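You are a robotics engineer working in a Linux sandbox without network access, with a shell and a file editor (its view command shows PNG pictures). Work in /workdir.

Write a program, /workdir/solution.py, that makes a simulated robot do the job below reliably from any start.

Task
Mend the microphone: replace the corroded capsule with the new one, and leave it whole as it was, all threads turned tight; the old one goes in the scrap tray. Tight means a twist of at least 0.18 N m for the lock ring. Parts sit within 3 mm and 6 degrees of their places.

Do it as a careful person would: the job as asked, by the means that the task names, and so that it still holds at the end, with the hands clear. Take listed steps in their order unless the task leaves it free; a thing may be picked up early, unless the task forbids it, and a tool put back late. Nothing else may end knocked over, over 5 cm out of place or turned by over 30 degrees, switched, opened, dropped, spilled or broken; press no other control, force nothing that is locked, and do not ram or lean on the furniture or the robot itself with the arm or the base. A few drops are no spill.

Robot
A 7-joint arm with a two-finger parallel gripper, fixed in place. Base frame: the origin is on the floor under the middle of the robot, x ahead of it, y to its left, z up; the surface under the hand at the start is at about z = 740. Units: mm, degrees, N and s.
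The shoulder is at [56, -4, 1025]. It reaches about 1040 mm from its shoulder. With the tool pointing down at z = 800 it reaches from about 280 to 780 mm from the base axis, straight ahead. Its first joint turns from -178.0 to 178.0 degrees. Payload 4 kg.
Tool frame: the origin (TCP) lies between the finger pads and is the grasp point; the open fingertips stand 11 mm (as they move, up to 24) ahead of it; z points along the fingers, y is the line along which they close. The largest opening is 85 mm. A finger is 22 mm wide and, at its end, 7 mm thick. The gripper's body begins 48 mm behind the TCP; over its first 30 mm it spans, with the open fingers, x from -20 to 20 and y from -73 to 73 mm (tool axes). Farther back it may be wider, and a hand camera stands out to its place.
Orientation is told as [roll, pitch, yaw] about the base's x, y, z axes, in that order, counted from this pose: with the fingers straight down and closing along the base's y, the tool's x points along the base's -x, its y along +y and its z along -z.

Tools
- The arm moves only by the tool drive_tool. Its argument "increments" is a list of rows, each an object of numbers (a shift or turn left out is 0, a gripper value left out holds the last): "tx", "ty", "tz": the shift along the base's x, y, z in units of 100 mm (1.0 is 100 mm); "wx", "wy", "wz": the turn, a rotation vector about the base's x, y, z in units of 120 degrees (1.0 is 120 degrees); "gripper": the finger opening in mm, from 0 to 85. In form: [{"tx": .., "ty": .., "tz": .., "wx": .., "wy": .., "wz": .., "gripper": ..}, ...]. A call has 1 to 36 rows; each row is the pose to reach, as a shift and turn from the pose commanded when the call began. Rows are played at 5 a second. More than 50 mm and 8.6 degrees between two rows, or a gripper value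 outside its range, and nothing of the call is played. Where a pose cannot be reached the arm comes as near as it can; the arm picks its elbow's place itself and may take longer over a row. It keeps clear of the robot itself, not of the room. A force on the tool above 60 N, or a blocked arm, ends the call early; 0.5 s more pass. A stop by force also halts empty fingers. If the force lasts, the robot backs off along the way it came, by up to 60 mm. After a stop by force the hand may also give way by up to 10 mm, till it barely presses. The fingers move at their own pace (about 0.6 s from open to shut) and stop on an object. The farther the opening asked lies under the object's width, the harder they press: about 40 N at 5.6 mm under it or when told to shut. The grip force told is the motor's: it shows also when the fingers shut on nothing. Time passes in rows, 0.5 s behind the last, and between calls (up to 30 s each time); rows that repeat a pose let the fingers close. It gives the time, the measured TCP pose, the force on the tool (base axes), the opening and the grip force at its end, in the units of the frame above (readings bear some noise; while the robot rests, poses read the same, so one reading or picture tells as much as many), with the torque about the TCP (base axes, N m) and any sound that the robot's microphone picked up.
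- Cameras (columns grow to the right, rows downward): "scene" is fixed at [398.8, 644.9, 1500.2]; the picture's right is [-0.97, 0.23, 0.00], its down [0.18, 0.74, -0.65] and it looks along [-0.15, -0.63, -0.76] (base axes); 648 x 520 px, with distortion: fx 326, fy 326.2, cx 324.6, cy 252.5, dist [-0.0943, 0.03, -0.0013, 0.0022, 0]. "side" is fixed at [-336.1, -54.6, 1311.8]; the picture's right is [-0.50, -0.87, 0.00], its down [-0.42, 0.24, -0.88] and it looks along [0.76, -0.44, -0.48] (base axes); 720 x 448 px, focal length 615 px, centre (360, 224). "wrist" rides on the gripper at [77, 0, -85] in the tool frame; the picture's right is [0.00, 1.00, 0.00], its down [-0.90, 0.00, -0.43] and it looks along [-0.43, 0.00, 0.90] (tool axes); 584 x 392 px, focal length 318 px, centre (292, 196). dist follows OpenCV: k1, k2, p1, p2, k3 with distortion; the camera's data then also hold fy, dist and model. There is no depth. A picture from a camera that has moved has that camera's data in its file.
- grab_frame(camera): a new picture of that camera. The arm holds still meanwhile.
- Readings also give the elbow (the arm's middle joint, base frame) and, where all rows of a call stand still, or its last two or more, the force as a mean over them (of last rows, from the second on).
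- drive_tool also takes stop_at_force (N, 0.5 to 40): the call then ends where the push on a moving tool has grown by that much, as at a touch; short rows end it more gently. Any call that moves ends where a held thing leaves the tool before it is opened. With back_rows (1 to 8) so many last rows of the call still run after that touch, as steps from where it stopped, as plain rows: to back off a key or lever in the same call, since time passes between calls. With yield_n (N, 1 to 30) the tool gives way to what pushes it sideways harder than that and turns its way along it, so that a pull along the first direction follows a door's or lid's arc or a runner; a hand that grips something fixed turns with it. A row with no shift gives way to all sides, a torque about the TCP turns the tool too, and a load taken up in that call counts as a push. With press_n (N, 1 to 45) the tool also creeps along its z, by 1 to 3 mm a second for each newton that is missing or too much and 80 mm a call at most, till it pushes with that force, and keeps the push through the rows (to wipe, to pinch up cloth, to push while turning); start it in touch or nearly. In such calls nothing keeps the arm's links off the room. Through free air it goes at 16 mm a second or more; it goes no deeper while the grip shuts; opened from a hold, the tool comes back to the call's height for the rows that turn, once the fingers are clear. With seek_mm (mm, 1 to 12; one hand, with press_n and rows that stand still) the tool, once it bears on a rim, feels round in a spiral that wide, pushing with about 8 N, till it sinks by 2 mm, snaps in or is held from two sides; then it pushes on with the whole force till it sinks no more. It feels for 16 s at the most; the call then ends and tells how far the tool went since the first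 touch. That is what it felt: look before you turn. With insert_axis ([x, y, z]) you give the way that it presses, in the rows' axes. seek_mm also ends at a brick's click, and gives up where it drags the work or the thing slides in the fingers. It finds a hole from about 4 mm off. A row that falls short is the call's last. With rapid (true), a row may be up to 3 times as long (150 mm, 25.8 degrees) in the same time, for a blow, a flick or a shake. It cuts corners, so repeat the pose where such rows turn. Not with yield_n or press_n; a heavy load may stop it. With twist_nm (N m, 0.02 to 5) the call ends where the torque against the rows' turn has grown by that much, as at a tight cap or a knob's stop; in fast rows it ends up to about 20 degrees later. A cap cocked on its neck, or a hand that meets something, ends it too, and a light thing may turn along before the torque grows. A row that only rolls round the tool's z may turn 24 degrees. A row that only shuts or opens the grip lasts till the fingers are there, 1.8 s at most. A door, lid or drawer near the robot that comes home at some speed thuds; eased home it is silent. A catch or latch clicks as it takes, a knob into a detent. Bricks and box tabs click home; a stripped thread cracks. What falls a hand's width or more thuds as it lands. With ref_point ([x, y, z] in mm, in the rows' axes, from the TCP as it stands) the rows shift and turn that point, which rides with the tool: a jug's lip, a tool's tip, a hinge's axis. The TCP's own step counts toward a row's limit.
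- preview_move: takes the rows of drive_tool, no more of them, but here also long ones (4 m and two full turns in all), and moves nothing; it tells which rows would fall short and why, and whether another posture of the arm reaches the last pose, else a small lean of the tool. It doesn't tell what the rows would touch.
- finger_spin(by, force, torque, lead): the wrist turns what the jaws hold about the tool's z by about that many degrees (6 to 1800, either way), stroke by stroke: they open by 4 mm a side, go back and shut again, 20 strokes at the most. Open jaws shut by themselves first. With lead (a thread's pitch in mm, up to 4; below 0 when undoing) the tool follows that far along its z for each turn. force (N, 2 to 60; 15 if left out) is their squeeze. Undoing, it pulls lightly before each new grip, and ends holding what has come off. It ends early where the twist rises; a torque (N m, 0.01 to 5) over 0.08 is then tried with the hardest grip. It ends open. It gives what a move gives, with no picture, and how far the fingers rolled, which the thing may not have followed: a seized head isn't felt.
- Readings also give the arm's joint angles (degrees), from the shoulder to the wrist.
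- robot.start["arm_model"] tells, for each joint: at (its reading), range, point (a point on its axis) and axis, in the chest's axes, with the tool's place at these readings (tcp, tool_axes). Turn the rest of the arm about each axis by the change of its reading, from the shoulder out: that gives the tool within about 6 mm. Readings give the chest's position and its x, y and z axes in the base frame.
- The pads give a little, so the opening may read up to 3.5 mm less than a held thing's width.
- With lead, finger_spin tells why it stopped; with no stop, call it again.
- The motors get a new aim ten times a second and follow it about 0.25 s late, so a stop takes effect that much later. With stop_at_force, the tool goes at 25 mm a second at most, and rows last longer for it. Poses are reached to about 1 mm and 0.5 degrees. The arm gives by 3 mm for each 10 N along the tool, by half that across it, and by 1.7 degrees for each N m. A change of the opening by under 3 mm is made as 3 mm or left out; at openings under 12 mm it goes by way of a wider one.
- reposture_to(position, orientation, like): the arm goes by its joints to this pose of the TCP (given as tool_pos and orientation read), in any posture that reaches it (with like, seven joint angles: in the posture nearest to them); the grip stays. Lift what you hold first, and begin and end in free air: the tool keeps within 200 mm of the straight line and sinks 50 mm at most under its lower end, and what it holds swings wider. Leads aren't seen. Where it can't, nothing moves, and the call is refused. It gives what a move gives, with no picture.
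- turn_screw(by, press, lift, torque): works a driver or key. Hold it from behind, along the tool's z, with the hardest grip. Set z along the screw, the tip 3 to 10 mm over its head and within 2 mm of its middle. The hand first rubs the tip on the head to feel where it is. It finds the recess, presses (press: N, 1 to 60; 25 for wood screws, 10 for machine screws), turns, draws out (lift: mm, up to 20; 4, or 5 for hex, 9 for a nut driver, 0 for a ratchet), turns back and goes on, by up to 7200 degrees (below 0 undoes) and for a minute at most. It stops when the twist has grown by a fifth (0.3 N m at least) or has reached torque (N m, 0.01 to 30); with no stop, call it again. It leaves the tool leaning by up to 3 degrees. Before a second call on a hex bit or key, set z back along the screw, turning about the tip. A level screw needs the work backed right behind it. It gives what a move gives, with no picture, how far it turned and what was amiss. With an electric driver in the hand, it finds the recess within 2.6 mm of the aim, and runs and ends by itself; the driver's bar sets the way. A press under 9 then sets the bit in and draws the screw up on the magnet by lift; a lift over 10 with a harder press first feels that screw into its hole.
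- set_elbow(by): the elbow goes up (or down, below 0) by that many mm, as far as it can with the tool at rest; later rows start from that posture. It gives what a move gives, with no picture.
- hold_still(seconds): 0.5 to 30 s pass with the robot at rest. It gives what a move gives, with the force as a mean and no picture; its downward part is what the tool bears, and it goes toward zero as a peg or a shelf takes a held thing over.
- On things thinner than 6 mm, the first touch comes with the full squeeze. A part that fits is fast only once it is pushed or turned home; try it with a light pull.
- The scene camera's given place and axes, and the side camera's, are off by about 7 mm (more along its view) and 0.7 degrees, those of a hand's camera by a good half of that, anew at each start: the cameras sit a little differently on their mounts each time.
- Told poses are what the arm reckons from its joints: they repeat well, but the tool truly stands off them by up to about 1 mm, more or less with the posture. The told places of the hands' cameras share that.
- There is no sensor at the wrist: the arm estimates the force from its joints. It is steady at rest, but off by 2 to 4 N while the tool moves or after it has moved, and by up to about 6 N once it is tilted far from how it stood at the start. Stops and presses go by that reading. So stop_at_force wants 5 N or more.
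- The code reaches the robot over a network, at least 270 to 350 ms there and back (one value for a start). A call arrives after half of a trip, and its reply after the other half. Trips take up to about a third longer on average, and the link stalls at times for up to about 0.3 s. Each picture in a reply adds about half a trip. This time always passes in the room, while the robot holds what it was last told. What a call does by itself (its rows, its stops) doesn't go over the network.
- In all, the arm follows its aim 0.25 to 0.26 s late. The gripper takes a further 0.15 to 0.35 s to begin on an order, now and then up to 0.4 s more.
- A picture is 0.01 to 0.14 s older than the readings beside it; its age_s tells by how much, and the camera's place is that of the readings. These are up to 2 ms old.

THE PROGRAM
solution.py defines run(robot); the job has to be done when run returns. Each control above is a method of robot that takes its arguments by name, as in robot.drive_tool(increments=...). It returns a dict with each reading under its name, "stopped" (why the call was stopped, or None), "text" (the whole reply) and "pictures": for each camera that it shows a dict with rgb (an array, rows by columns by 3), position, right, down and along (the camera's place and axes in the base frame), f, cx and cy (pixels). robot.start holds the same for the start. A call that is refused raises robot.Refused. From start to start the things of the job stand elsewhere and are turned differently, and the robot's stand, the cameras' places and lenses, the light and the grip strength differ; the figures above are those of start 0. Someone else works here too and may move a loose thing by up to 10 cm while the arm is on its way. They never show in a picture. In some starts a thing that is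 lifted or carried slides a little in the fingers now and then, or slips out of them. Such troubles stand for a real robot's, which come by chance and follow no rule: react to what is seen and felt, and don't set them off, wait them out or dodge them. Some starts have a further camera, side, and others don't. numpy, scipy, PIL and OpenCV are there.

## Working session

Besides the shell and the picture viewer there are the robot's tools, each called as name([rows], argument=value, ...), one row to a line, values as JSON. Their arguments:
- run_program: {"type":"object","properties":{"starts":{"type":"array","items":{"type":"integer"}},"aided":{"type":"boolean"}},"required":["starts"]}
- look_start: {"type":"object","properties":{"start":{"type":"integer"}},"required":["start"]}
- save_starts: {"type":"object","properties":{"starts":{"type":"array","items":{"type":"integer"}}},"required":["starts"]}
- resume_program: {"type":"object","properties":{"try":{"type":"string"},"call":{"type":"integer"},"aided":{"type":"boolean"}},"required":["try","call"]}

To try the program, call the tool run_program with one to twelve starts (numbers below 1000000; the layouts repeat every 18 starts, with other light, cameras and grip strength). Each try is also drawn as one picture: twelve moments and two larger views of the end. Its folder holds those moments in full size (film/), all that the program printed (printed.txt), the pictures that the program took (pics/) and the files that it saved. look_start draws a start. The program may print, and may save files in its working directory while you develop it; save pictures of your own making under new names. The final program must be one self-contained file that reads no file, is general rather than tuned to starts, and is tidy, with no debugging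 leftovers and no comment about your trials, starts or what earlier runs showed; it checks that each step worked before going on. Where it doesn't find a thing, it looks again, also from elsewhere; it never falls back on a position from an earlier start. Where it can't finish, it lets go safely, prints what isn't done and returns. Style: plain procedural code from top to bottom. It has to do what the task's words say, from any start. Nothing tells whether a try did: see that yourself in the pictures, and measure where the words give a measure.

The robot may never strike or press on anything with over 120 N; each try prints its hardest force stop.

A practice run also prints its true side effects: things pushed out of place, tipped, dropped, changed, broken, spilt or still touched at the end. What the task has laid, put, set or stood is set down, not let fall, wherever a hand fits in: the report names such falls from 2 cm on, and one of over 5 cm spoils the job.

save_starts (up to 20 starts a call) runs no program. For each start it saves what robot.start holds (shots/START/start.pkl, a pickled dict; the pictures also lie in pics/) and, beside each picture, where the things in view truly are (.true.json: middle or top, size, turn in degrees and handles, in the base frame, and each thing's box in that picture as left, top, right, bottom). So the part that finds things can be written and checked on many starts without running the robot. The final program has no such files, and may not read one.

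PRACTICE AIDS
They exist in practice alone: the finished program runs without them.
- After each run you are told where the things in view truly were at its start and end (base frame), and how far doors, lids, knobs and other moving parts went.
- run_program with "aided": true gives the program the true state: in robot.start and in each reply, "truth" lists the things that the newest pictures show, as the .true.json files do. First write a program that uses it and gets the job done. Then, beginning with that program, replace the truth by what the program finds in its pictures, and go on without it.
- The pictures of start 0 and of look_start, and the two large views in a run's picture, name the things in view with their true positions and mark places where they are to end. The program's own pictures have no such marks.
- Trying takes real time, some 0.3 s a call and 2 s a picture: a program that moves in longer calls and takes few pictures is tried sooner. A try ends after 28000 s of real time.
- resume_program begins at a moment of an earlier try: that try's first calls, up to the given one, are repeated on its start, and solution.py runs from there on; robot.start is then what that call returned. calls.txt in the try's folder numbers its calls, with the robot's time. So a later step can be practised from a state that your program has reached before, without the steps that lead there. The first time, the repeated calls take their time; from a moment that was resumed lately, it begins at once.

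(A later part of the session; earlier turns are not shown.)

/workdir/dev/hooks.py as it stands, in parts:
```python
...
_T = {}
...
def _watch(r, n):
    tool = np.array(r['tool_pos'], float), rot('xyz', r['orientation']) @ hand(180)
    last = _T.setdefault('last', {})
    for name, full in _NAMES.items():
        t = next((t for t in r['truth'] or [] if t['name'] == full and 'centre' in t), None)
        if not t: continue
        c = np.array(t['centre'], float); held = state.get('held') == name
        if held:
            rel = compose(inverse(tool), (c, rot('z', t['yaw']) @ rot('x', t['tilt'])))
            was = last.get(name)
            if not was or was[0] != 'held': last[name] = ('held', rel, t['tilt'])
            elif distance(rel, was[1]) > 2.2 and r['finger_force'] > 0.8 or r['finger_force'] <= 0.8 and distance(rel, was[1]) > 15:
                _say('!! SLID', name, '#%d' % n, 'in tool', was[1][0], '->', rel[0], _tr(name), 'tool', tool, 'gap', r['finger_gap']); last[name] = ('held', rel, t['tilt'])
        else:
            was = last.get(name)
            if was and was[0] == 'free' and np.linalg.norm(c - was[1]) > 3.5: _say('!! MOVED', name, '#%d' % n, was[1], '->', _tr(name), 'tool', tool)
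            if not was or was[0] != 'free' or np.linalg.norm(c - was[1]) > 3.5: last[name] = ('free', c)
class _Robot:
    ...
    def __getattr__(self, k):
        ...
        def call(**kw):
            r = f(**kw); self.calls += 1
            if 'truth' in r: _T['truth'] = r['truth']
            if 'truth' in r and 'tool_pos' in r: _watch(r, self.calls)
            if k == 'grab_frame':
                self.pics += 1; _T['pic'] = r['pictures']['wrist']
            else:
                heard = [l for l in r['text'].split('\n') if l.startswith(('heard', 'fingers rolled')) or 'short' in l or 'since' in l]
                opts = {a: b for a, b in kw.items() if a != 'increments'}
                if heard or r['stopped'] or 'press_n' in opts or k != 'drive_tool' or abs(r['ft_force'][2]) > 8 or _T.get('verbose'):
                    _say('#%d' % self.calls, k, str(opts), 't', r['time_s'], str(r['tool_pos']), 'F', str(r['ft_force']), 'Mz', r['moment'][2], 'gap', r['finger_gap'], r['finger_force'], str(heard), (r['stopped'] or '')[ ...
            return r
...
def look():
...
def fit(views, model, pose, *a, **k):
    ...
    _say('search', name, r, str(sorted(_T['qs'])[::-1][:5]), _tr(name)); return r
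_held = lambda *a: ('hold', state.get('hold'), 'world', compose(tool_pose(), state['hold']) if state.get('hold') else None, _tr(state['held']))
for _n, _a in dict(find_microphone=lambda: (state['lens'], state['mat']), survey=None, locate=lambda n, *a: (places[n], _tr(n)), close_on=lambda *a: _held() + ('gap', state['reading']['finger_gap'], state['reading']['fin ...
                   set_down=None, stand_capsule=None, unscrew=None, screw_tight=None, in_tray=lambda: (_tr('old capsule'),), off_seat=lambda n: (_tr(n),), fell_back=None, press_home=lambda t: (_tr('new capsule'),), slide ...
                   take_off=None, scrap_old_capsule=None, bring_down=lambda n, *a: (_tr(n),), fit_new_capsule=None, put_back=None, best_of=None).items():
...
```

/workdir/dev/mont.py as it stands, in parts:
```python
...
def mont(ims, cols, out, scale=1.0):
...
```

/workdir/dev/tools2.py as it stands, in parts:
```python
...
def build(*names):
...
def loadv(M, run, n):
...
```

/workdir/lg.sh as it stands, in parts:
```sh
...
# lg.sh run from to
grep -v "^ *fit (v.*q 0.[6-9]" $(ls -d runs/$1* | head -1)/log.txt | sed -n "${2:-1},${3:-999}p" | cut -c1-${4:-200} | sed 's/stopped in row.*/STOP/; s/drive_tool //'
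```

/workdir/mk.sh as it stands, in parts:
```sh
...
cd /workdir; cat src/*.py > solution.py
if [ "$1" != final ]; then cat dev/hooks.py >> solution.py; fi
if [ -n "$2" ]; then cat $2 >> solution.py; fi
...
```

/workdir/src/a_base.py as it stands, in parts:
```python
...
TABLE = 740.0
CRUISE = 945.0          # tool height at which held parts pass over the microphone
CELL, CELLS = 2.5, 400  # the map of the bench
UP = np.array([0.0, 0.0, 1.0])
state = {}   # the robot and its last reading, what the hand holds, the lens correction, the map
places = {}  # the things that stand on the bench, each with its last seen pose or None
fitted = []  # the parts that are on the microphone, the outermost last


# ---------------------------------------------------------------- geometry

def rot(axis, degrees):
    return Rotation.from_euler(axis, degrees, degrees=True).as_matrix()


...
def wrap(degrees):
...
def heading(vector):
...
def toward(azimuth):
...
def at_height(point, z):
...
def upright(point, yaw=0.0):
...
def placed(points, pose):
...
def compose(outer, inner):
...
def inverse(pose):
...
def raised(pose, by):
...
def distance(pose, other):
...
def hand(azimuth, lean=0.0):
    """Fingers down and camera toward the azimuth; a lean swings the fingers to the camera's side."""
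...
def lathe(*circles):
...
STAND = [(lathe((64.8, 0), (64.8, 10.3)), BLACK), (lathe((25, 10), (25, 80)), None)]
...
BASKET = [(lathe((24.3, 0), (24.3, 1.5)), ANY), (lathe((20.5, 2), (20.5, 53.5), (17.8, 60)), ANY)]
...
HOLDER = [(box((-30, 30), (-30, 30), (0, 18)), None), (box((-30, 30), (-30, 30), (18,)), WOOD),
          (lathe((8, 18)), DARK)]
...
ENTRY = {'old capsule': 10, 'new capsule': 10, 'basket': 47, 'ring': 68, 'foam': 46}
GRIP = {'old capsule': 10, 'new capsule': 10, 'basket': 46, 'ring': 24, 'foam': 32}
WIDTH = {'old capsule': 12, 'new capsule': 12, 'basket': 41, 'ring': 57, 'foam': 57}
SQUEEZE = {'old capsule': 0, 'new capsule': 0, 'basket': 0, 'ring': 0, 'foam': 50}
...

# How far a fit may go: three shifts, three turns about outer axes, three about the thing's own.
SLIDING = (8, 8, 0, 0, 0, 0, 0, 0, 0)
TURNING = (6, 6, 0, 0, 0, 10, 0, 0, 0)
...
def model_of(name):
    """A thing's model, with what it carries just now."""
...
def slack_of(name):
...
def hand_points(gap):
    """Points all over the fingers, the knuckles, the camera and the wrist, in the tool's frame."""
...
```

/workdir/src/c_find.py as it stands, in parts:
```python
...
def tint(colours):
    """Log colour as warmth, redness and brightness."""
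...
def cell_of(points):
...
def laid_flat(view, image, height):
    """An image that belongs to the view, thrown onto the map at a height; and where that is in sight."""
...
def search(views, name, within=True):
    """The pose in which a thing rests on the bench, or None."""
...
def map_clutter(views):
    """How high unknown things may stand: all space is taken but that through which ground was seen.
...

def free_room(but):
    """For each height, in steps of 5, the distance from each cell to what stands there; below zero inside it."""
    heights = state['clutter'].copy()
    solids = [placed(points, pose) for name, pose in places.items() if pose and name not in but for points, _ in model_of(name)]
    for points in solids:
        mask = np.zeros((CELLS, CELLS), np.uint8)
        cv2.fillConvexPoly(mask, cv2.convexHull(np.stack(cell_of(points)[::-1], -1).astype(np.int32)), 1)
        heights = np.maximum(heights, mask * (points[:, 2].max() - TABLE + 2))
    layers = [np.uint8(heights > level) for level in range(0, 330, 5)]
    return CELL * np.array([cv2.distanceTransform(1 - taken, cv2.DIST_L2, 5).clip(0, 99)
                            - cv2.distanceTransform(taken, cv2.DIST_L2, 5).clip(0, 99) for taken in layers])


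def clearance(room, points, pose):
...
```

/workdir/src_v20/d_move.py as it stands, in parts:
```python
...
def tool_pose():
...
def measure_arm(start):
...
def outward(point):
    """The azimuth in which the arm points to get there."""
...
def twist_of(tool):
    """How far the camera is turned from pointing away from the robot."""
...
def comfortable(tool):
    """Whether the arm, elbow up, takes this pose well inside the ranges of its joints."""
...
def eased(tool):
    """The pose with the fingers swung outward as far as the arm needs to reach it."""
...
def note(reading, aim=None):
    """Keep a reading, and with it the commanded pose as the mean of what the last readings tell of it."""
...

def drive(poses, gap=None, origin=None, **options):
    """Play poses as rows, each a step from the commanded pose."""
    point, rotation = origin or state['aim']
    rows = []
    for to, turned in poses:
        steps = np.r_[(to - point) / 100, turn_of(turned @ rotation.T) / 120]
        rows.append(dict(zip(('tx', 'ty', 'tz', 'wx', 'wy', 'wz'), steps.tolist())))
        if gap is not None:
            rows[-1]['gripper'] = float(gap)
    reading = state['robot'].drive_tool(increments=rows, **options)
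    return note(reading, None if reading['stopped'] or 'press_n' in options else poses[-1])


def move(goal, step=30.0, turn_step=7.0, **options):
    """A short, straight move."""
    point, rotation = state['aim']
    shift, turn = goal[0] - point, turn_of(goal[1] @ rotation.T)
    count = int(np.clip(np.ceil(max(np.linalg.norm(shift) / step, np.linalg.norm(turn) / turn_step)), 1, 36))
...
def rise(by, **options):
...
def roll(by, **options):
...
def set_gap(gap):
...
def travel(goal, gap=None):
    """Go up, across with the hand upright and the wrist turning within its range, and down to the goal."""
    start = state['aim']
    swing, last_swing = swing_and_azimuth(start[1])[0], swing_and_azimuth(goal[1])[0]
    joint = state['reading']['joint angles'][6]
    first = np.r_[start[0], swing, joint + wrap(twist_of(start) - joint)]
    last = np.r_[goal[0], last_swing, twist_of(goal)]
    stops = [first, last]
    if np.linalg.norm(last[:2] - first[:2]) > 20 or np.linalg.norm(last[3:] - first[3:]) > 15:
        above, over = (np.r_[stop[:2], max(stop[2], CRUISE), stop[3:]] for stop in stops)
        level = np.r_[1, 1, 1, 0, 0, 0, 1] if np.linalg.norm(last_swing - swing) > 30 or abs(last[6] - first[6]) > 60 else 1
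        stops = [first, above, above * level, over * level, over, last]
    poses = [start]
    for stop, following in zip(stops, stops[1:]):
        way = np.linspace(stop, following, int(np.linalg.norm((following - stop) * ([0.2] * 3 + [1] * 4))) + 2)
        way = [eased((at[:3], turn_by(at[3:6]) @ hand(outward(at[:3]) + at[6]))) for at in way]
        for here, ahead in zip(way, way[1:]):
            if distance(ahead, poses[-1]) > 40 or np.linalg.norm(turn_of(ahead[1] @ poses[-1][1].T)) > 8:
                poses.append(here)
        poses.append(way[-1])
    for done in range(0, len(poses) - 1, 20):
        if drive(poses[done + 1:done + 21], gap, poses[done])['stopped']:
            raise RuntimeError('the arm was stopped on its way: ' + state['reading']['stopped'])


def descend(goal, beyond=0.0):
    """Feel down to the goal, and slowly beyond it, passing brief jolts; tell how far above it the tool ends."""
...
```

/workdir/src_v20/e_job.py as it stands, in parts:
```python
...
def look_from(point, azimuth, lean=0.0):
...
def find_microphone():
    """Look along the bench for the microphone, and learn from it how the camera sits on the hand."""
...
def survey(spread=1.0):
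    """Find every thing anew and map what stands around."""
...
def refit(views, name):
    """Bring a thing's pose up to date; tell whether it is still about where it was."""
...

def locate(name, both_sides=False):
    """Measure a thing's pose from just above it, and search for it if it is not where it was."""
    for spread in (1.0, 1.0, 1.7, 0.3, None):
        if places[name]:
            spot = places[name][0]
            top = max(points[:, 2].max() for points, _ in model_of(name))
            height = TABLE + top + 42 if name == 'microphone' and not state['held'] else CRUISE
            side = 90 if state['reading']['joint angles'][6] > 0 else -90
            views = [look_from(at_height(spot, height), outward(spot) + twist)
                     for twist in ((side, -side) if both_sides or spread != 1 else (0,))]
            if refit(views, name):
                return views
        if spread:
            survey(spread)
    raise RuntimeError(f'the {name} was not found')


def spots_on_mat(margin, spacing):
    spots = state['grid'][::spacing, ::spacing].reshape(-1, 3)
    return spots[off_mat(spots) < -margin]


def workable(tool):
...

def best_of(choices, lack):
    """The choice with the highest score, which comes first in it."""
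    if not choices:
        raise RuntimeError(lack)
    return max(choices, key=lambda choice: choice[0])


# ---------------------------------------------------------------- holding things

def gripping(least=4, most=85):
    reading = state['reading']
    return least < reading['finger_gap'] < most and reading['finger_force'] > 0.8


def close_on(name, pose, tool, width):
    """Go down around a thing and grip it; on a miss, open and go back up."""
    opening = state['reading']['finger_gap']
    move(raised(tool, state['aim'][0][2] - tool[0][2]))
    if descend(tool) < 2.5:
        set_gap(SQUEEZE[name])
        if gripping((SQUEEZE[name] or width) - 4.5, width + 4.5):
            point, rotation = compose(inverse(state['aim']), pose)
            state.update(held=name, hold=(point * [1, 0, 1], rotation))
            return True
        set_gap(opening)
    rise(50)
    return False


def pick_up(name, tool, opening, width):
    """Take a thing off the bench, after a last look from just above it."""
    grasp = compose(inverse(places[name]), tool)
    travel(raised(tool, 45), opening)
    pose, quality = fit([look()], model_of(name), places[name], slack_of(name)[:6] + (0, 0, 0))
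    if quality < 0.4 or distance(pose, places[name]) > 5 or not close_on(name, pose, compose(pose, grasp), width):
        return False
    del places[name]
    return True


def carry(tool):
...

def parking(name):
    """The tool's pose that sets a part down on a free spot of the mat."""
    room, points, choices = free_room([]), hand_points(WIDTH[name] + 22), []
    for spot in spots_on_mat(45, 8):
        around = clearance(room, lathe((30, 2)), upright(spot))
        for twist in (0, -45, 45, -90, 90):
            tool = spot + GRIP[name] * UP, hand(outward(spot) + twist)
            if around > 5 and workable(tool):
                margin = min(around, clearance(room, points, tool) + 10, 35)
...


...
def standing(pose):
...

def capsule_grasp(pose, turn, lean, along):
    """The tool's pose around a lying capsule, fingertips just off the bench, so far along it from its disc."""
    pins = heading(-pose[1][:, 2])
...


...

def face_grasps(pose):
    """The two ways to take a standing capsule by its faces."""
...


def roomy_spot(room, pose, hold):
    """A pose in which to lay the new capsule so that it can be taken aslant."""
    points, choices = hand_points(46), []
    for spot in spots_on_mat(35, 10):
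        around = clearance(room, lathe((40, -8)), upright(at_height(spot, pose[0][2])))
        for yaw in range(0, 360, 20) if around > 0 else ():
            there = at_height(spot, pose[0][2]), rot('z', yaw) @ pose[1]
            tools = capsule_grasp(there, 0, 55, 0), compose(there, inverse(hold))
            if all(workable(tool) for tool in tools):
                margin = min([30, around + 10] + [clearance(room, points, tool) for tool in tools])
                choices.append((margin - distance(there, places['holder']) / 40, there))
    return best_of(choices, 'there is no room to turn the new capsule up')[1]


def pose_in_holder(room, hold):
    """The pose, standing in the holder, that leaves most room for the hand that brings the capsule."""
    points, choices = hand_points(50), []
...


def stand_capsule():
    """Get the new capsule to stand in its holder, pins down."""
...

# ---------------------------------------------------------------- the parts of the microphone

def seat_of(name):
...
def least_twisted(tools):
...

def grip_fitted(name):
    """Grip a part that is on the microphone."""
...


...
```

```bash
cd /workdir && python - <<'E'
def sub(path, old, new):
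    s = open(path).read(); assert s.count(old) == 1, (path, old, s.count(old)); open(path, 'w').write(s.replace(old, new))
def between(path, a, b, new):
    s = open(path).read(); i = s.index(a); j = s.index(b, i) if b else len(s); open(path, 'w').write(s[:i] + new + s[j:])

sub('src/a_base.py', '''fitted = []  # the parts that are on the microphone, the outermost last
''', '''fitted = []  # the parts that are on the microphone, the outermost last


class Slipped(Exception):
    """The held thing has left the fingers."""
''')
sub('src/c_find.py', '''def free_room(but):
    """For each height, in steps of 5, the distance from each cell to what stands there; below zero inside it."""
    heights = state['clutter'].copy()
''', '''def free_room(but, with_clutter=True):
    """For each height, in steps of 5, the distance from each cell to what stands there; below zero inside it."""
    heights = state['clutter'] * with_clutter
''')
sub('src/d_move.py', '''def drive(poses, gap=None''', '''def gripping():
    return state['reading']['finger_gap'] > 4 and state['reading']['finger_force'] > 1.2


def drive(poses, gap=None''')
sub('src/d_move.py', '''    return note(reading, None if reading['stopped'] or 'press_n' in options else poses[-1])
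''', '''    note(reading, None if reading['stopped'] or 'press_n' in options else poses[-1])
    if state['held'] and (reading['stopped'] and not options or not gripping()):
        note(state['robot'].hold_still(seconds=1), state['aim'])
        if not gripping():
            raise Slipped
    return reading
''')

J = 'src/e_job.py'
between(J, 'def locate(', 'def spots_on_mat', '''def look_at(name, both_sides):
    spot = places[name][0]
    top = max(points[:, 2].max() for points, _ in model_of(name))
    height = TABLE + top + 42 if name == 'microphone' and not state['held'] else CRUISE
    side = 90 if state['reading']['joint angles'][6] > 0 else -90
    return [look_from(at_height(spot, height), outward(spot) + twist) for twist in ((side, -side) if both_sides else (0,))]


def locate(name, both_sides=False):
    """Measure a thing's pose from just above it. If it is not where it was, search near by, then all over."""
    for spread in (0, 0, 1.0, 0, 1.7, 0.3, None):
        views = look_at(name, both_sides) if places[name] else None
        if views and refit(views, name):
            return views
        if spread:
            survey(spread)
        elif views:
            near = np.linalg.norm(state['grid'] - places[name][0], axis=-1) < 140
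            places[name] = search(views, name, near) or places[name]
        both_sides = True
    raise RuntimeError(f'the {name} was not found')


''')
between(J, 'def best_of(', 'def parking', '''def best_of(choices, lack):
    """The choice with the highest score, which comes first in it; the next best each time the way was blocked."""
    if not choices:
        raise RuntimeError(lack)
    return sorted(choices, key=lambda choice: -choice[0])[state['blocked'] % len(choices)]


# ---------------------------------------------------------------- holding things

def close_on(name, pose, tool, width):
    """Go down around a thing and grip it; on a miss, open and go back up."""
    opening = state['reading']['finger_gap']
    move(raised(tool, state['aim'][0][2] - tool[0][2]))
    if descend(tool) > 2.5:
        state['blocked'] += 1
    else:
        gap = set_gap(SQUEEZE[name])['finger_gap']
        if gripping() and (SQUEEZE[name] or width) - 4.5 < gap < width + 4.5:
            point, rotation = compose(inverse(state['aim']), pose)
            state.update(held=name, hold=(point * [1, 0, 1], rotation), blocked=0)
            return True
        set_gap(opening)
    rise(50)
    return False


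def pick_up(name, tool, opening, width):
    """Take a thing off the bench, after a last look from just above it."""
    grasp = compose(inverse(places[name]), tool)
    travel(raised(tool, 45), opening)
    pose, quality = fit([look()], model_of(name), places[name], slack_of(name)[:6] + (0, 0, 0))
    if quality < 0.4 or distance(pose, places[name]) > 5 or not close_on(name, pose, compose(pose, grasp), width):
        return False
    del places[name]
    return True


def measure_hold(view, slack):
    """See how the held thing sits between the fingers."""
    point, rotation = view['tool']
    view = dict(view, hidden=view['fingers'], position=(view['position'] - point) @ rotation, axes=rotation.T @ view['axes'])
    pose, quality = fit([view], model_of(state['held']), state['hold'], slack, (10, 6, 4, 2.5))
    if quality > 0.45:
        state['hold'] = pose


def let_go(opening):
    state['held'] = None
    set_gap(opening)
    rise(50)


def set_down(tool, opening):
    """Lower the held thing onto the bench, where the tool's pose would leave it, and let go."""
    name = state['held']
    travel(raised(tool, 30))
    descend(tool, 8)
    point, rotation = compose(state['aim'], state['hold'])
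    height, tilt = (9, 100) if 'capsule' in name else (0, 0)
    places[name] = at_height(point, TABLE + height), rot('xz', (tilt, heading(rotation[:, 0])))
    let_go(opening)


''')
between(J, 'def capsule_grasp', 'def face_grasps', '''def capsule_grasp(pose, turn=0, lean=55, shift=(0, 0, 0)):
    """The tool's pose around a lying capsule, with the fingertips just off the bench."""
    pins = heading(-pose[1][:, 2])
    rotation = hand(pins + turn, lean)
    aside = -6.5 * lean / 55
    depth = (6.5 - (11 - abs(aside)) * np.sin(np.radians(abs(lean)))) / np.cos(np.radians(lean))
    return pose[0] + rot('z', pins) @ shift - rotation @ [aside, 0, 23.2 - depth], rotation


def steep_grasp(name):
    """The roomiest way to take a lying capsule from above: the tool's pose, the opening and the width."""
    room, solid_room, choices = free_room([name]), free_room([name], False), []
    for turn, shift, width in STEEP_GRIPS:
        ways = []
        for spare in (13, 7):
            points = hand_points(width + spare)
            tips = points[:, 2] > 0
            for tool in (capsule_grasp(places[name], turn + side, lean, shift) for side in (0, 180) for lean in range(-30, 31, 10)):
                if workable(tool):
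                    margin = min(clearance(room, points[tips], tool) + 6, clearance(room, points[~tips], tool), 16)
                    margin += 4 * min(clearance(solid_room, points, tool) - 3, 0)
                    awkward = np.hypot(*tool[1][:2, 2]) * 6 + abs(turn) / 10 + np.linalg.norm(shift) / 8 - spare / 6
                    ways.append((margin - awkward, tool, width + spare, width))
        choices += sorted(ways, key=lambda way: way[0])[-1:]
    return best_of(choices, f'the {name} lies out of reach')[1:]


''')
between(J, 'def roomy_spot', 'def pose_in_holder', '''def roomy_spot(room, pose, hold):
    """A pose in which to lay the new capsule so that it can be taken aslant."""
    points, choices = hand_points(46), []
    for spot in spots_on_mat(30, 8):
        around = clearance(room, lathe((40, -8)), upright(at_height(spot, pose[0][2])))
        poses = [(at_height(spot, pose[0][2]), rot('z', yaw) @ pose[1]) for yaw in range(0, 360, 10) if around > 0]
        good = np.array([workable(capsule_grasp(there)) for there in poses], bool)
        for k in np.flatnonzero(good & np.roll(good, 1) & np.roll(good, -1)):
            tools = capsule_grasp(poses[k]), compose(poses[k], inverse(hold))
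            if workable(tools[1]):
                margin = min([30, around + 10] + [clearance(room, points, tool) for tool in tools])
                choices.append((margin - distance(poses[k], places['holder']) / 40, poses[k]))
    return best_of(choices, 'there is no room to turn the new capsule up')[1]


''')
between(J, 'def stand_capsule', '# ---------------------------------------------------------------- the parts of', '''def stand_up(name):
    """Work toward the capsule standing in its holder, pins down; tell whether it does."""
    close = locate(name, not (places[name] and standing(places[name])))
    pose = places[name]
    if standing(pose):
        return True
    map_clutter(close + state['views'])
    room, tool = free_room([name]), capsule_grasp(pose)
    if state['blocked'] or not workable(tool) or clearance(room, hand_points(46), tool) < 7:
        tool, opening, width = steep_grasp(name)
        if pick_up(name, tool, opening, width):
            set_down(compose(roomy_spot(room, pose, state['hold']), inverse(state['hold'])), width + 13)
        return False
    locate('holder')
    goal = pose_in_holder(free_room([name]), compose(inverse(tool), pose))
    if pick_up(name, tool, 46, 33):
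        travel(raised(compose(goal, inverse(state['hold'])), 35))
        measure_hold(look(), (3, 0.5, 3, 0, 5, 0, 0, 5, 0))
        final = compose(goal, inverse(state['hold']))
        move(raised(final, 20))
        if descend(final, 5) < 4:
            places[name] = goal
            let_go(50)
        else:
            set_down(compose(pose, inverse(state['hold'])), 46)
    return False


''')
between(J, 'def grip_fitted', None, '''def grip_fitted(name, above=0):
    """Grip a part that is on the microphone; tell whether that worked."""
    locate('microphone')
    pose = raised(seat_of(name), above)
    tool = least_twisted(face_grasps(pose)) if 'capsule' in name else (pose[0] + GRIP[name] * UP, hand(outward(pose[0])))
    travel((at_height(tool[0], state['aim'][0][2]), tool[1]), min(WIDTH[name] + 24, 85))
    return close_on(name, pose, tool, WIDTH[name])


def lift_off(name):
    """Draw the held part straight up until it is clear of the microphone."""
    if rise(ENTRY[name] + 20, stop_at_force=12)['stopped']:
        rise(-2)
        raise RuntimeError(f'the {name} does not come off')
    fitted.remove(name)


def unscrew():
    """Loosen the ring while pressing the microphone onto the mat, then spin it off."""
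    rise(-7)
    roll(60)
    rise(7)
    for _ in range(4):
        if note(state['robot'].finger_spin(by=-1800, force=30, lead=-1))['finger_force'] > 10:
            return
    raise RuntimeError('the ring does not come off its thread')


def screw_tight():
    for _ in range(3):
        if note(state['robot'].finger_spin(by=900, force=20, lead=1, torque=0.25))['stopped']:
            set_gap(0)
            rise(-5)
            tight = roll(-36, turn_step=1.5, twist_nm=0.3)['stopped']
            rise(3)
            if tight:
                return
    raise RuntimeError('the ring does not get tight')


def off_seat(name):
    """Look from two sides how far a part is from its seat: in mm and in degrees, or None if it is not there."""
    views = locate('microphone', True)
    seat, model = seat_of(name), BASKET[1:] if name == 'basket' else model_of(name)
    pose, quality = fit(views, model, seat, (1, 1, 4, 2, 2, 0, 0, 0, 0), (12, 7, 4, 2.5))
    return distance(pose, seat), quality


def find_lost():
    """Find out where the thing went that slipped out of the fingers."""
    name, state['held'] = state['held'], None
    print(f'the {name} slipped out of the fingers')
    travel((at_height(state['aim'][0], CRUISE + 20), hand(outward(state['aim'][0]))), 85)
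    if name in fitted:
        fitted.remove(name)
    places[name] = None
    survey()
    if not places[name] and distance(upright(at_height(state['lost at'], TABLE)), places['microphone']) < 30:
        del places[name]
        fitted.append(name)


def take_off(name):
    if name in fitted:
        survey()
        tool = parking(name)
        if not grip_fitted(name):
            return False
        if name == 'ring':
            unscrew()
        lift_off(name)
        set_down(tool, WIDTH[name] + 22)
    return True


def in_tray():
    views = locate('tray')
    inside = (abs(placed(state['grid'], inverse(places['tray']))[..., :2]) < [48, 38]).all(-1)
    flat, seen = laid_flat(views[0], tint(views[0]['image']), 14)
    return (inside & seen & (flat[..., 0] < 0.7)).sum() * CELL ** 2


def lay_in_tray(tilts, height):
    """Set the held capsule down in the tray so that it comes to lie along it."""
    locate('tray')
    room, points, choices = free_room(['tray']), hand_points(40), []
    for side in (-90, 90):
        for tilt in tilts:
            rotation = places['tray'][1] @ rot('xz', (tilt, side))
            disc = places['tray'][0] - 22 * toward(heading(rotation[:, 2])) + 33 * rotation[:, 2]
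            tool = eased(raised(compose((at_height(disc, TABLE + height), rotation), inverse(state['hold'])), 30))
            choices.append((min(clearance(room, points, raised(tool, -30)), 20) - abs(twist_of(tool)) / 20, tool))
    tool = max(choices, key=lambda choice: choice[0])[1]
    travel(tool)
    descend(raised(tool, -30), 15)
    let_go(40)


def scrap(name):
    if name in fitted:
        if not grip_fitted(name):
            return False
        rise(25, step=2)
        lift_off(name)
        lay_in_tray((-12, 12), 37)
    if in_tray() < 200:
        raise RuntimeError('the old capsule is not in the tray')
    return True


def hover(name):
    """Carry the held part to above its seat, and give the tool's pose that seats it."""
    for _ in range(3):
        seat = seat_of(name)
        tools = [compose((seat[0], rot('z', side) @ seat[1]), inverse(state['hold'])) for side in (0, 180)]
        tool = tools[0] if 'capsule' not in name and comfortable(tools[0]) else least_twisted(tools)
        travel(raised(tool, ENTRY[name] + 28))
        view = look()
        pose, quality = fit([view], STAND, places['microphone'], SLIDING)
        if quality > 0.5 and distance(pose, places['microphone']) < 2.5:
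            hold = state['hold']
            measure_hold(view, (3, 0.5, 3, 0, 5, 0, 0, 0, 0))
            state['hold'] = hold
            return tool
        locate('microphone', True)
    raise RuntimeError('the microphone does not stay where it was seen')


def press_home(tool):
    """Set the held capsule's pins on the socket and press; tell whether it snapped in."""
    descend(raised(tool, 10), 10)
    for options in ({'press_n': 22}, {'press_n': 33}, {'press_n': 45}):
        snapped = 'snap' in drive([state['aim']] * 10, **options)['text']
        if snapped or tool_pose()[0][2] - tool[0][2] < 1:
            break
    rise(state['reading']['ft_force'][2] / 2)
    return snapped


def plug_in(name):
    locate('microphone', True)
    if not stand_up(name):
        return False
    room, points = free_room([name]), hand_points(32)
    tool = best_of([(min(clearance(room, points, tool), 15) - abs(twist_of(tool)) / 90, tool)
                    for tool in face_grasps(places[name]) if workable(tool)], 'the holder is out of reach')[1]
    if not pick_up(name, tool, 32, 12):
        return False
    if not press_home(hover(name)):
        raise RuntimeError('no snap')
    fitted.append(name)
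    let_go(40)
    off_seat(name)
    return True


def put_back(name):
    opening = WIDTH[name] + 22
    locate(name)
    room, points, pose = free_room([name]), hand_points(opening), places[name]
    tools = [(pose[0] + GRIP[name] * UP, hand(outward(pose[0]) + twist)) for twist in (0, -45, 45, -90, 90, -135, 135)]
    tool = best_of([(min(clearance(room, points, tool), 15), tool) for tool in tools if workable(tool)],
                   f'the {name} is out of reach')[1]
    if not pick_up(name, tool, opening, WIDTH[name]):
        return False
    tool = hover(name)
    if descend(tool, 8) > 15:
        rise(ENTRY[name] + 20)
        set_down(parking(name), opening)
        return False
    fitted.append(name)
    if name == 'ring':
        state['held'] = None
        set_gap(70)
        move(raised(tool, 3))
        screw_tight()
    let_go(opening)
    off_seat(name)
    return True


# ---------------------------------------------------------------- the job

def attempt(step, name):
    """Repeat a step until it tells that it is done."""
    state['blocked'] = 0
    for _ in range(12):
        try:
            if step(name):
                return
        except Slipped:
            state['lost at'] = state['aim'][0]
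            find_lost()
    raise RuntimeError(f'the {name} could not be handled')


def begin(robot):
    state.update(robot=robot, lens=np.zeros(6), held=None)
    places.clear()
    places.update(dict.fromkeys(('microphone', 'holder', 'tray', 'new capsule')))
    fitted[:] = ['old capsule', 'basket', 'ring', 'foam']
    note(robot.start)
    measure_arm(robot.start)


def run(robot):
    begin(robot)
    find_microphone()
    survey()
    attempt(stand_up, 'new capsule')
    for name in ('foam', 'ring', 'basket'):
        attempt(take_off, name)
    attempt(scrap, 'old capsule')
    attempt(plug_in, 'new capsule')
    for name in ('basket', 'ring', 'foam'):
        attempt(put_back, name)
    rise(120)
''')
sub('src/a_base.py', '''
# How far a fit may go''', '''
# Ways to take a lying capsule from above: across its disc, across its foot, or lengthwise. For each the
# turn of the hand, its shift from the disc's middle, with x toward the pins, and the width that it meets.
STEEP_GRIPS = [(turn, along * toward(turn), 33) for turn, along in
               ((0, 0), (0, -6), (0, 6), (15, 0), (-15, 0), (15, -6), (-15, -6), (30, -6), (-30, -6))]
STEEP_GRIPS += [(0, (26, 0, 0), 24), (90, (8.6, 0, 0), 50)]

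# How far a fit may go''')

H = 'dev/hooks.py'
sub(H, "stand_capsule=None", "stand_up=None, find_lost=lambda: (str(list(places)), str(fitted)), plug_in=None, scrap=None")
sub(H, '''            if not was or was[0] != 'held': last[name] = ('held', rel, t['tilt'])
            elif distance(rel, was[1]) > 2.2 and''', '''            if not was or was[0] != 'held': was = last[name] = ('held', _T.get('grip_rel', rel), _T.get('grip_tilt', t['tilt']))
            if distance(rel, was[1]) > 2.2 and''')
sub(H, '''        held = ''' if False else '''        c = np.array(t['centre'], float); held = state.get('held') == name
''', '''        c = np.array(t['centre'], float); held = state.get('held') == name
        _T.setdefault('rel', {})[name] = compose(inverse(tool), (c, rot('z', t['yaw']) @ rot('x', t['tilt'])))
''')
sub(H, "_held = lambda *a:", '''_close_on = close_on
def close_on(name, *a):
    r = _close_on(name, *a)
    if name in _T.get('rel', {}): _T['grip_rel'] = _T['rel'][name]
    else: _T.pop('grip_rel', None)
    return r
_held = lambda *a:''')
sub(H, "(r['stopped'] or '')[:100]", "(r['stopped'] or '')[:160]")
E
sed -i 's/s\/stopped in row.\*\/STOP\/; /s\/stopped in row[^:]*: the push.*\/STOP\/; /' lg.sh; grep -h "stopped in row" runs/020*/log.txt | sed 's/.*stopped in row/stopped in row/; s/[0-9.]\+/N/g' | sort | uniq -c
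cat > dev/t10.py <<'E'
from tools2 import *
import time
np.set_printoptions(precision=1,suppress=True)
M=build(); ims=[]
for run in sys.argv[1:]:
    sv=[loadv(M,run,n) for n in (10,11,12)]; close=[loadv(M,run,n) for n in (13,14)]; v15=loadv(M,run,15)
    M.map_clutter(close+sv); pose=M.places['new capsule']; room=M.free_room(['new capsule'])
    for b in (2,1,0):
        M.state['blocked']=b; t0=time.time(); tool,op,w=M.steep_grasp('new capsule'); print(run,b,tool[0],M.wrap(M.heading(tool[1][:,0])-M.heading(-pose[1][:,2])).round(),tool[1][:,2],op,w,round(time.time()-t0,1))
    t0=time.time(); there=M.roomy_spot(room,pose,M.compose(M.inverse(tool),pose)); print(' there',there[0],M.clearance(room,M.hand_points(46),M.capsule_grasp(there)),round(time.time()-t0,1))
    c=np.array(M.cell_of(pose[0])); sl=(slice(c[0]-40,c[0]+40),slice(c[1]-40,c[1]+40))
    rgb=cv2.resize(np.uint8(M.laid_flat(close[0],close[0]['image'],0)[0][sl][...,::-1]),None,fx=4,fy=4)
    def dots(P,col):
        for p in P:
            u=((p[:2]-M.state['grid'][0,0,:2])/2.5-c+40+.5)*4
            cv2.circle(rgb,(int(u[1]),int(u[0])),1,col,-1)
    P=M.hand_points(op); dots(M.placed(P[P[:,2]>10],tool),(255,255,255))
    W=M.placed(P,tool); dots(W[(W[:,2]<815)&(P[:,2]<-30)][::3],(255,0,255))
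    for pts,_ in M.CAPSULE: dots(M.placed(pts,pose),(0,255,255))
    dots(M.placed(M.HOLDER[0][0],M.places['holder']),(0,255,0))
    ims+=[rgb]
mont(ims,4,'/workdir/v/m.png')
E
cd dev && python t10.py 020_start5 020_start11 020_start8 020_start1 020_start4 020_start7 019_start3 019_start2
```

```text
     80 stopped in row N: the force on the tool changed by as much as was asked; the commanded pose now lies
      1 stopped in row N: the held thing left the tool; the commanded pose is now the measured one
      3 stopped in row N: the torque grew by the amount asked; the commanded pose is now the measured one
020_start5 2 [ 309.8 -488.3  768.1] -90.0 [-0.4 -0.3 -0.9] 63 50 0.4
020_start5 1 [ 309.3 -497.5  767.3] 165.0 [ 0.1 -0.2 -1. ] 40 33 0.3
020_start5 0 [ 311.  -503.2  767.3] 150.0 [ 0.  -0.2 -1. ] 46 33 0.3
 there [ 270.9 -325.   749. ] 30.0 0.5
020_start11 2 [ 310.4 -388.9  765.7] -15.0 [ 0.  0. -1.] 46 33 0.3
020_start11 1 [ 310.4 -388.9  765.7] 0.0 [ 0.  0. -1.] 46 33 0.3
020_start11 0 [ 315.4 -395.2  767.3] 0.0 [-0.1  0.1 -1. ] 40 33 0.3
 there [ 368.8 -220.9  749. ] 28.968998 0.6
020_start8 2 [  20.4 -768.8  768.1] 165.0 [ 0.1 -0.5 -0.9] 46 33 0.3
020_start8 1 [  16.3 -760.2  768.1] -180.0 [ 0.1 -0.3 -0.9] 46 33 0.3
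020_start8 0 [  19.4 -762.8  768.1] 165.0 [ 0.1 -0.5 -0.9] 46 33 0.3
 there [  14.5 -507.6  749. ] 36.453495 0.6
020_start1 2 [ 279.3 -489.8  768.1] 180.0 [-0.4 -0.3 -0.9] 46 33 0.4
020_start1 1 [ 271.3 -493.4  768.1] -165.0 [-0.2 -0.3 -0.9] 46 33 0.4
020_start1 0 [ 290.3 -482.8  765.7] 180.0 [ 0.  0. -1.] 37 24 0.4
 there [ 457.6 -412.5  749. ] 26.968998 0.5
020_start4 2 [ 335.1 -560.3  768.1] -30.0 [ 0.2 -0.2 -0.9] 40 33 0.4
020_start4 1 [ 343.2 -567.6  768.1] -150.0 [-0.5 -0.1 -0.9] 46 33 0.4
020_start4 0 [ 350.6 -570.2  765.7] -90.0 [ 0.  0. -1.] 63 50 0.4
 there [ 425.3 -263.5  749. ] 37.961243 0.6
020_start7 2 [ 375.6 -381.7  767.3] 180.0 [-0.1 -0.1 -1. ] 37 24 0.4
020_start7 1 [ 364.2 -391.5  768.1] 180.0 [-0.4 -0.3 -0.9] 46 33 0.4
020_start7 0 [ 356.9 -396.3  768.1] -165.0 [-0.2 -0.3 -0.9] 46 33 0.4
 there [ 382.2 -225.3  749. ] 40.49225 0.7
019_start3 2 [  49.1 -694.7  768.1] 150.0 [-0.1 -0.3 -0.9] 40 33 0.3
019_start3 1 [  52.4 -698.4  765.7] 15.0 [ 0.  0. -1.] 40 33 0.3
019_start3 0 [  53.7 -697.5  765.7] -150.0 [ 0.  0. -1.] 40 33 0.3
 there [ 163.7 -656.6  749. ] 38.984493 0.7Traceback (most recent call last):
  File "/workdir/dev/t10.py", line 9, in <module>
    M.state['blocked']=b; t0=time.time(); tool,op,w=M.steep_grasp('new capsule'); print(run,b,tool[0],M.wrap(M.heading(tool[1][:,0])-M.heading(-pose[1][:,2])).round(),tool[1][:,2],op,w,round(time.time()-t0,1))
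                                                    ~~~~~~~~~~~~~^^^^^^^^^^^^^^^
  File "main", line 830, in steep_grasp
  File "main", line 830, in <genexpr>
  File "main", line 815, in capsule_grasp
TypeError: 'NoneType' object is not subscriptable
```

View /workdir/v/m.png

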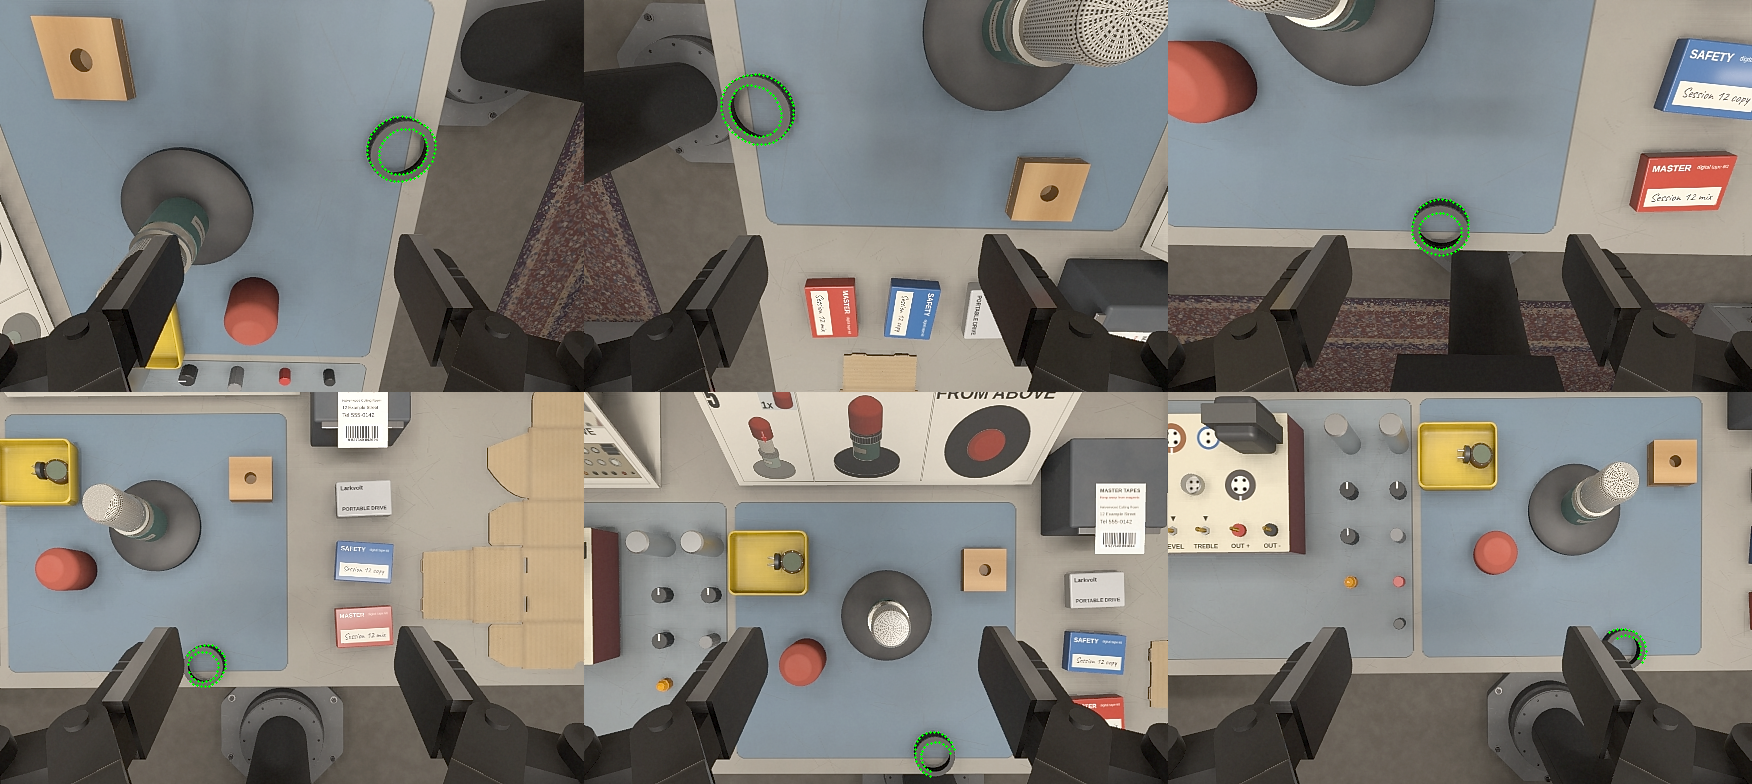

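```bash
cd /workdir && grep -B6 -A6 "held thing left" runs/020*/log.txt | cut -c1-250; cd dev && python t10.py 020_start5 020_start11 020_start8 020_start1 020_start4 020_start7 019_start3 >/dev/null
```

```text
runs/020_start7/log.txt-  > locate foam #233 t689
runs/020_start7/log.txt-    fit (v57) moved [1.  0.8 0. ] turn [0. 0. 0.] q 0.87
runs/020_start7/log.txt-  < locate (v57) <[ 463.7 -124.8  740. ] yaw 11.0 tilt 0.0> T [464.0, -125.0, 768.0] y-134.0 t0
runs/020_start7/log.txt-  < best_of (15, <[ 463.7 -124.8  772. ] yaw -17.2 tilt 0.0>)
runs/020_start7/log.txt-  fit (v58) moved [-0.2 -0.2  0. ] turn [0. 0. 0.] q 0.76
runs/020_start7/log.txt-    < descend -0.50
runs/020_start7/log.txt:    #240 drive_tool {} t 702.60 [463.7, -125.2, 772.1] F [-0.1, -0.9, 2.3] Mz 0.05 gap 50.50 5.30 [] stopped in row 3: the held thing left the tool; the commanded pose is now the measured one
runs/020_start7/log.txt-  < close_on True hold <[-0.3 -0.  32.1] yaw -28.3 tilt 0.1> world <[ 463.5 -125.1  740. ] yaw 11.0 tilt 0.0> T [464.0, -125.0, 768.0] y-134.0 t0 gap 50.50 5.30
runs/020_start7/log.txt-  > hover foam #240 t703
runs/020_start7/log.txt-    fit (v59) moved [ 0.  -0.4  0. ] turn [0. 0. 0.] q 0.94
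runs/020_start7/log.txt-      fit (v59) moved [-10.4  -0.6  25.2] turn [-0.  -3.8  0. ] q 0.51
runs/020_start7/log.txt-    < measure_hold None hold <[-10.7  -0.6  57.3] yaw -28.4 tilt 3.9> world <[ 506.3 -241.6  880.1] yaw 0.2 tilt 3.8> T [516.0, -247.0, 934.0] y-145.0 t0
runs/020_start7/log.txt-  < hover <[ 515.6 -247.   866.1] yaw -28.3 tilt 0.1>
```

View /workdir/v/m.png

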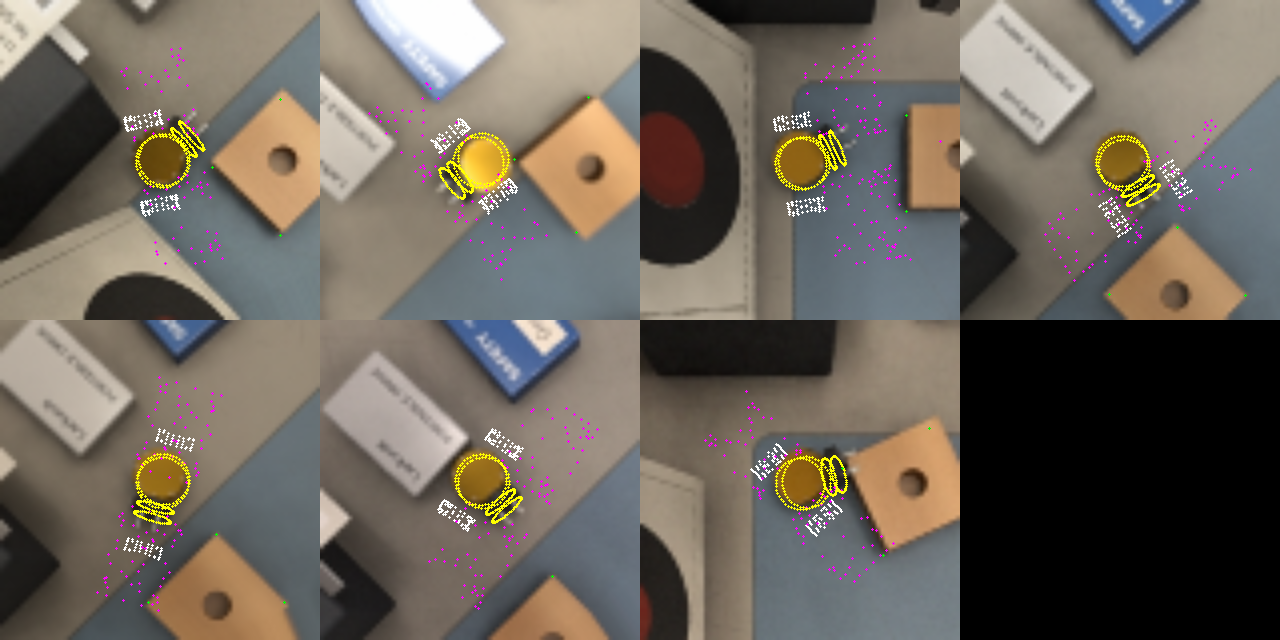

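```bash
cd /workdir && cat > dev/ed.py <<'E'
def sub(path, old, new):
    s = open(path).read(); assert s.count(old) == 1, (path, old, s.count(old)); open(path, 'w').write(s.replace(old, new))
def between(path, a, b, new):
    s = open(path).read(); i = s.index(a); j = s.index(b, i) if b else len(s); open(path, 'w').write(s[:i] + new + s[j:])
A, B, C, D, J, H = ['/workdir/' + p for p in ('src/a_base.py', 'src/b_see.py', 'src/c_find.py', 'src/d_move.py', 'src/e_job.py', 'dev/hooks.py')]
E
cd dev && python - <<'E'
from ed import *
sub(J, '''            state.update(held=name, hold=(point * [1, 0, 1], rotation), blocked=0)
''', '''            point[1] = (pose[0] - tool[0]) @ tool[1][:, 1]
            state.update(held=name, hold=(point, rotation), blocked=0)
''')
sub(D, '''        if drive(poses[done + 1:done + 21], gap, poses[done])['stopped']:
            raise RuntimeError('the arm was stopped on its way: ' + state['reading']['stopped'])
''', '''        stopped = drive(poses[done + 1:done + 21], gap, poses[done])['stopped']
        if stopped and 'left the tool' in stopped:
            return travel(goal, gap)
        if stopped:
            raise RuntimeError('the arm was stopped on its way: ' + stopped)
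''')
sub(D, "(reading['stopped'] and not options or not gripping())", "('left the tool' in (reading['stopped'] or '') or not gripping())")
sub(J, '''    if rise(ENTRY[name] + 20, stop_at_force=12)['stopped']:
        rise(-2)
        raise RuntimeError(f'the {name} does not come off')
    fitted.remove(name)
''', '''    clear = raised(state['aim'], ENTRY[name] + 20)
    for _ in range(3):
        if not move(clear, stop_at_force=10)['stopped']:
            fitted.remove(name)
            return
    raise RuntimeError(f'the {name} does not come off')
''')
E
cd .. && ./mk.sh dev
```

```text
(no output)
```

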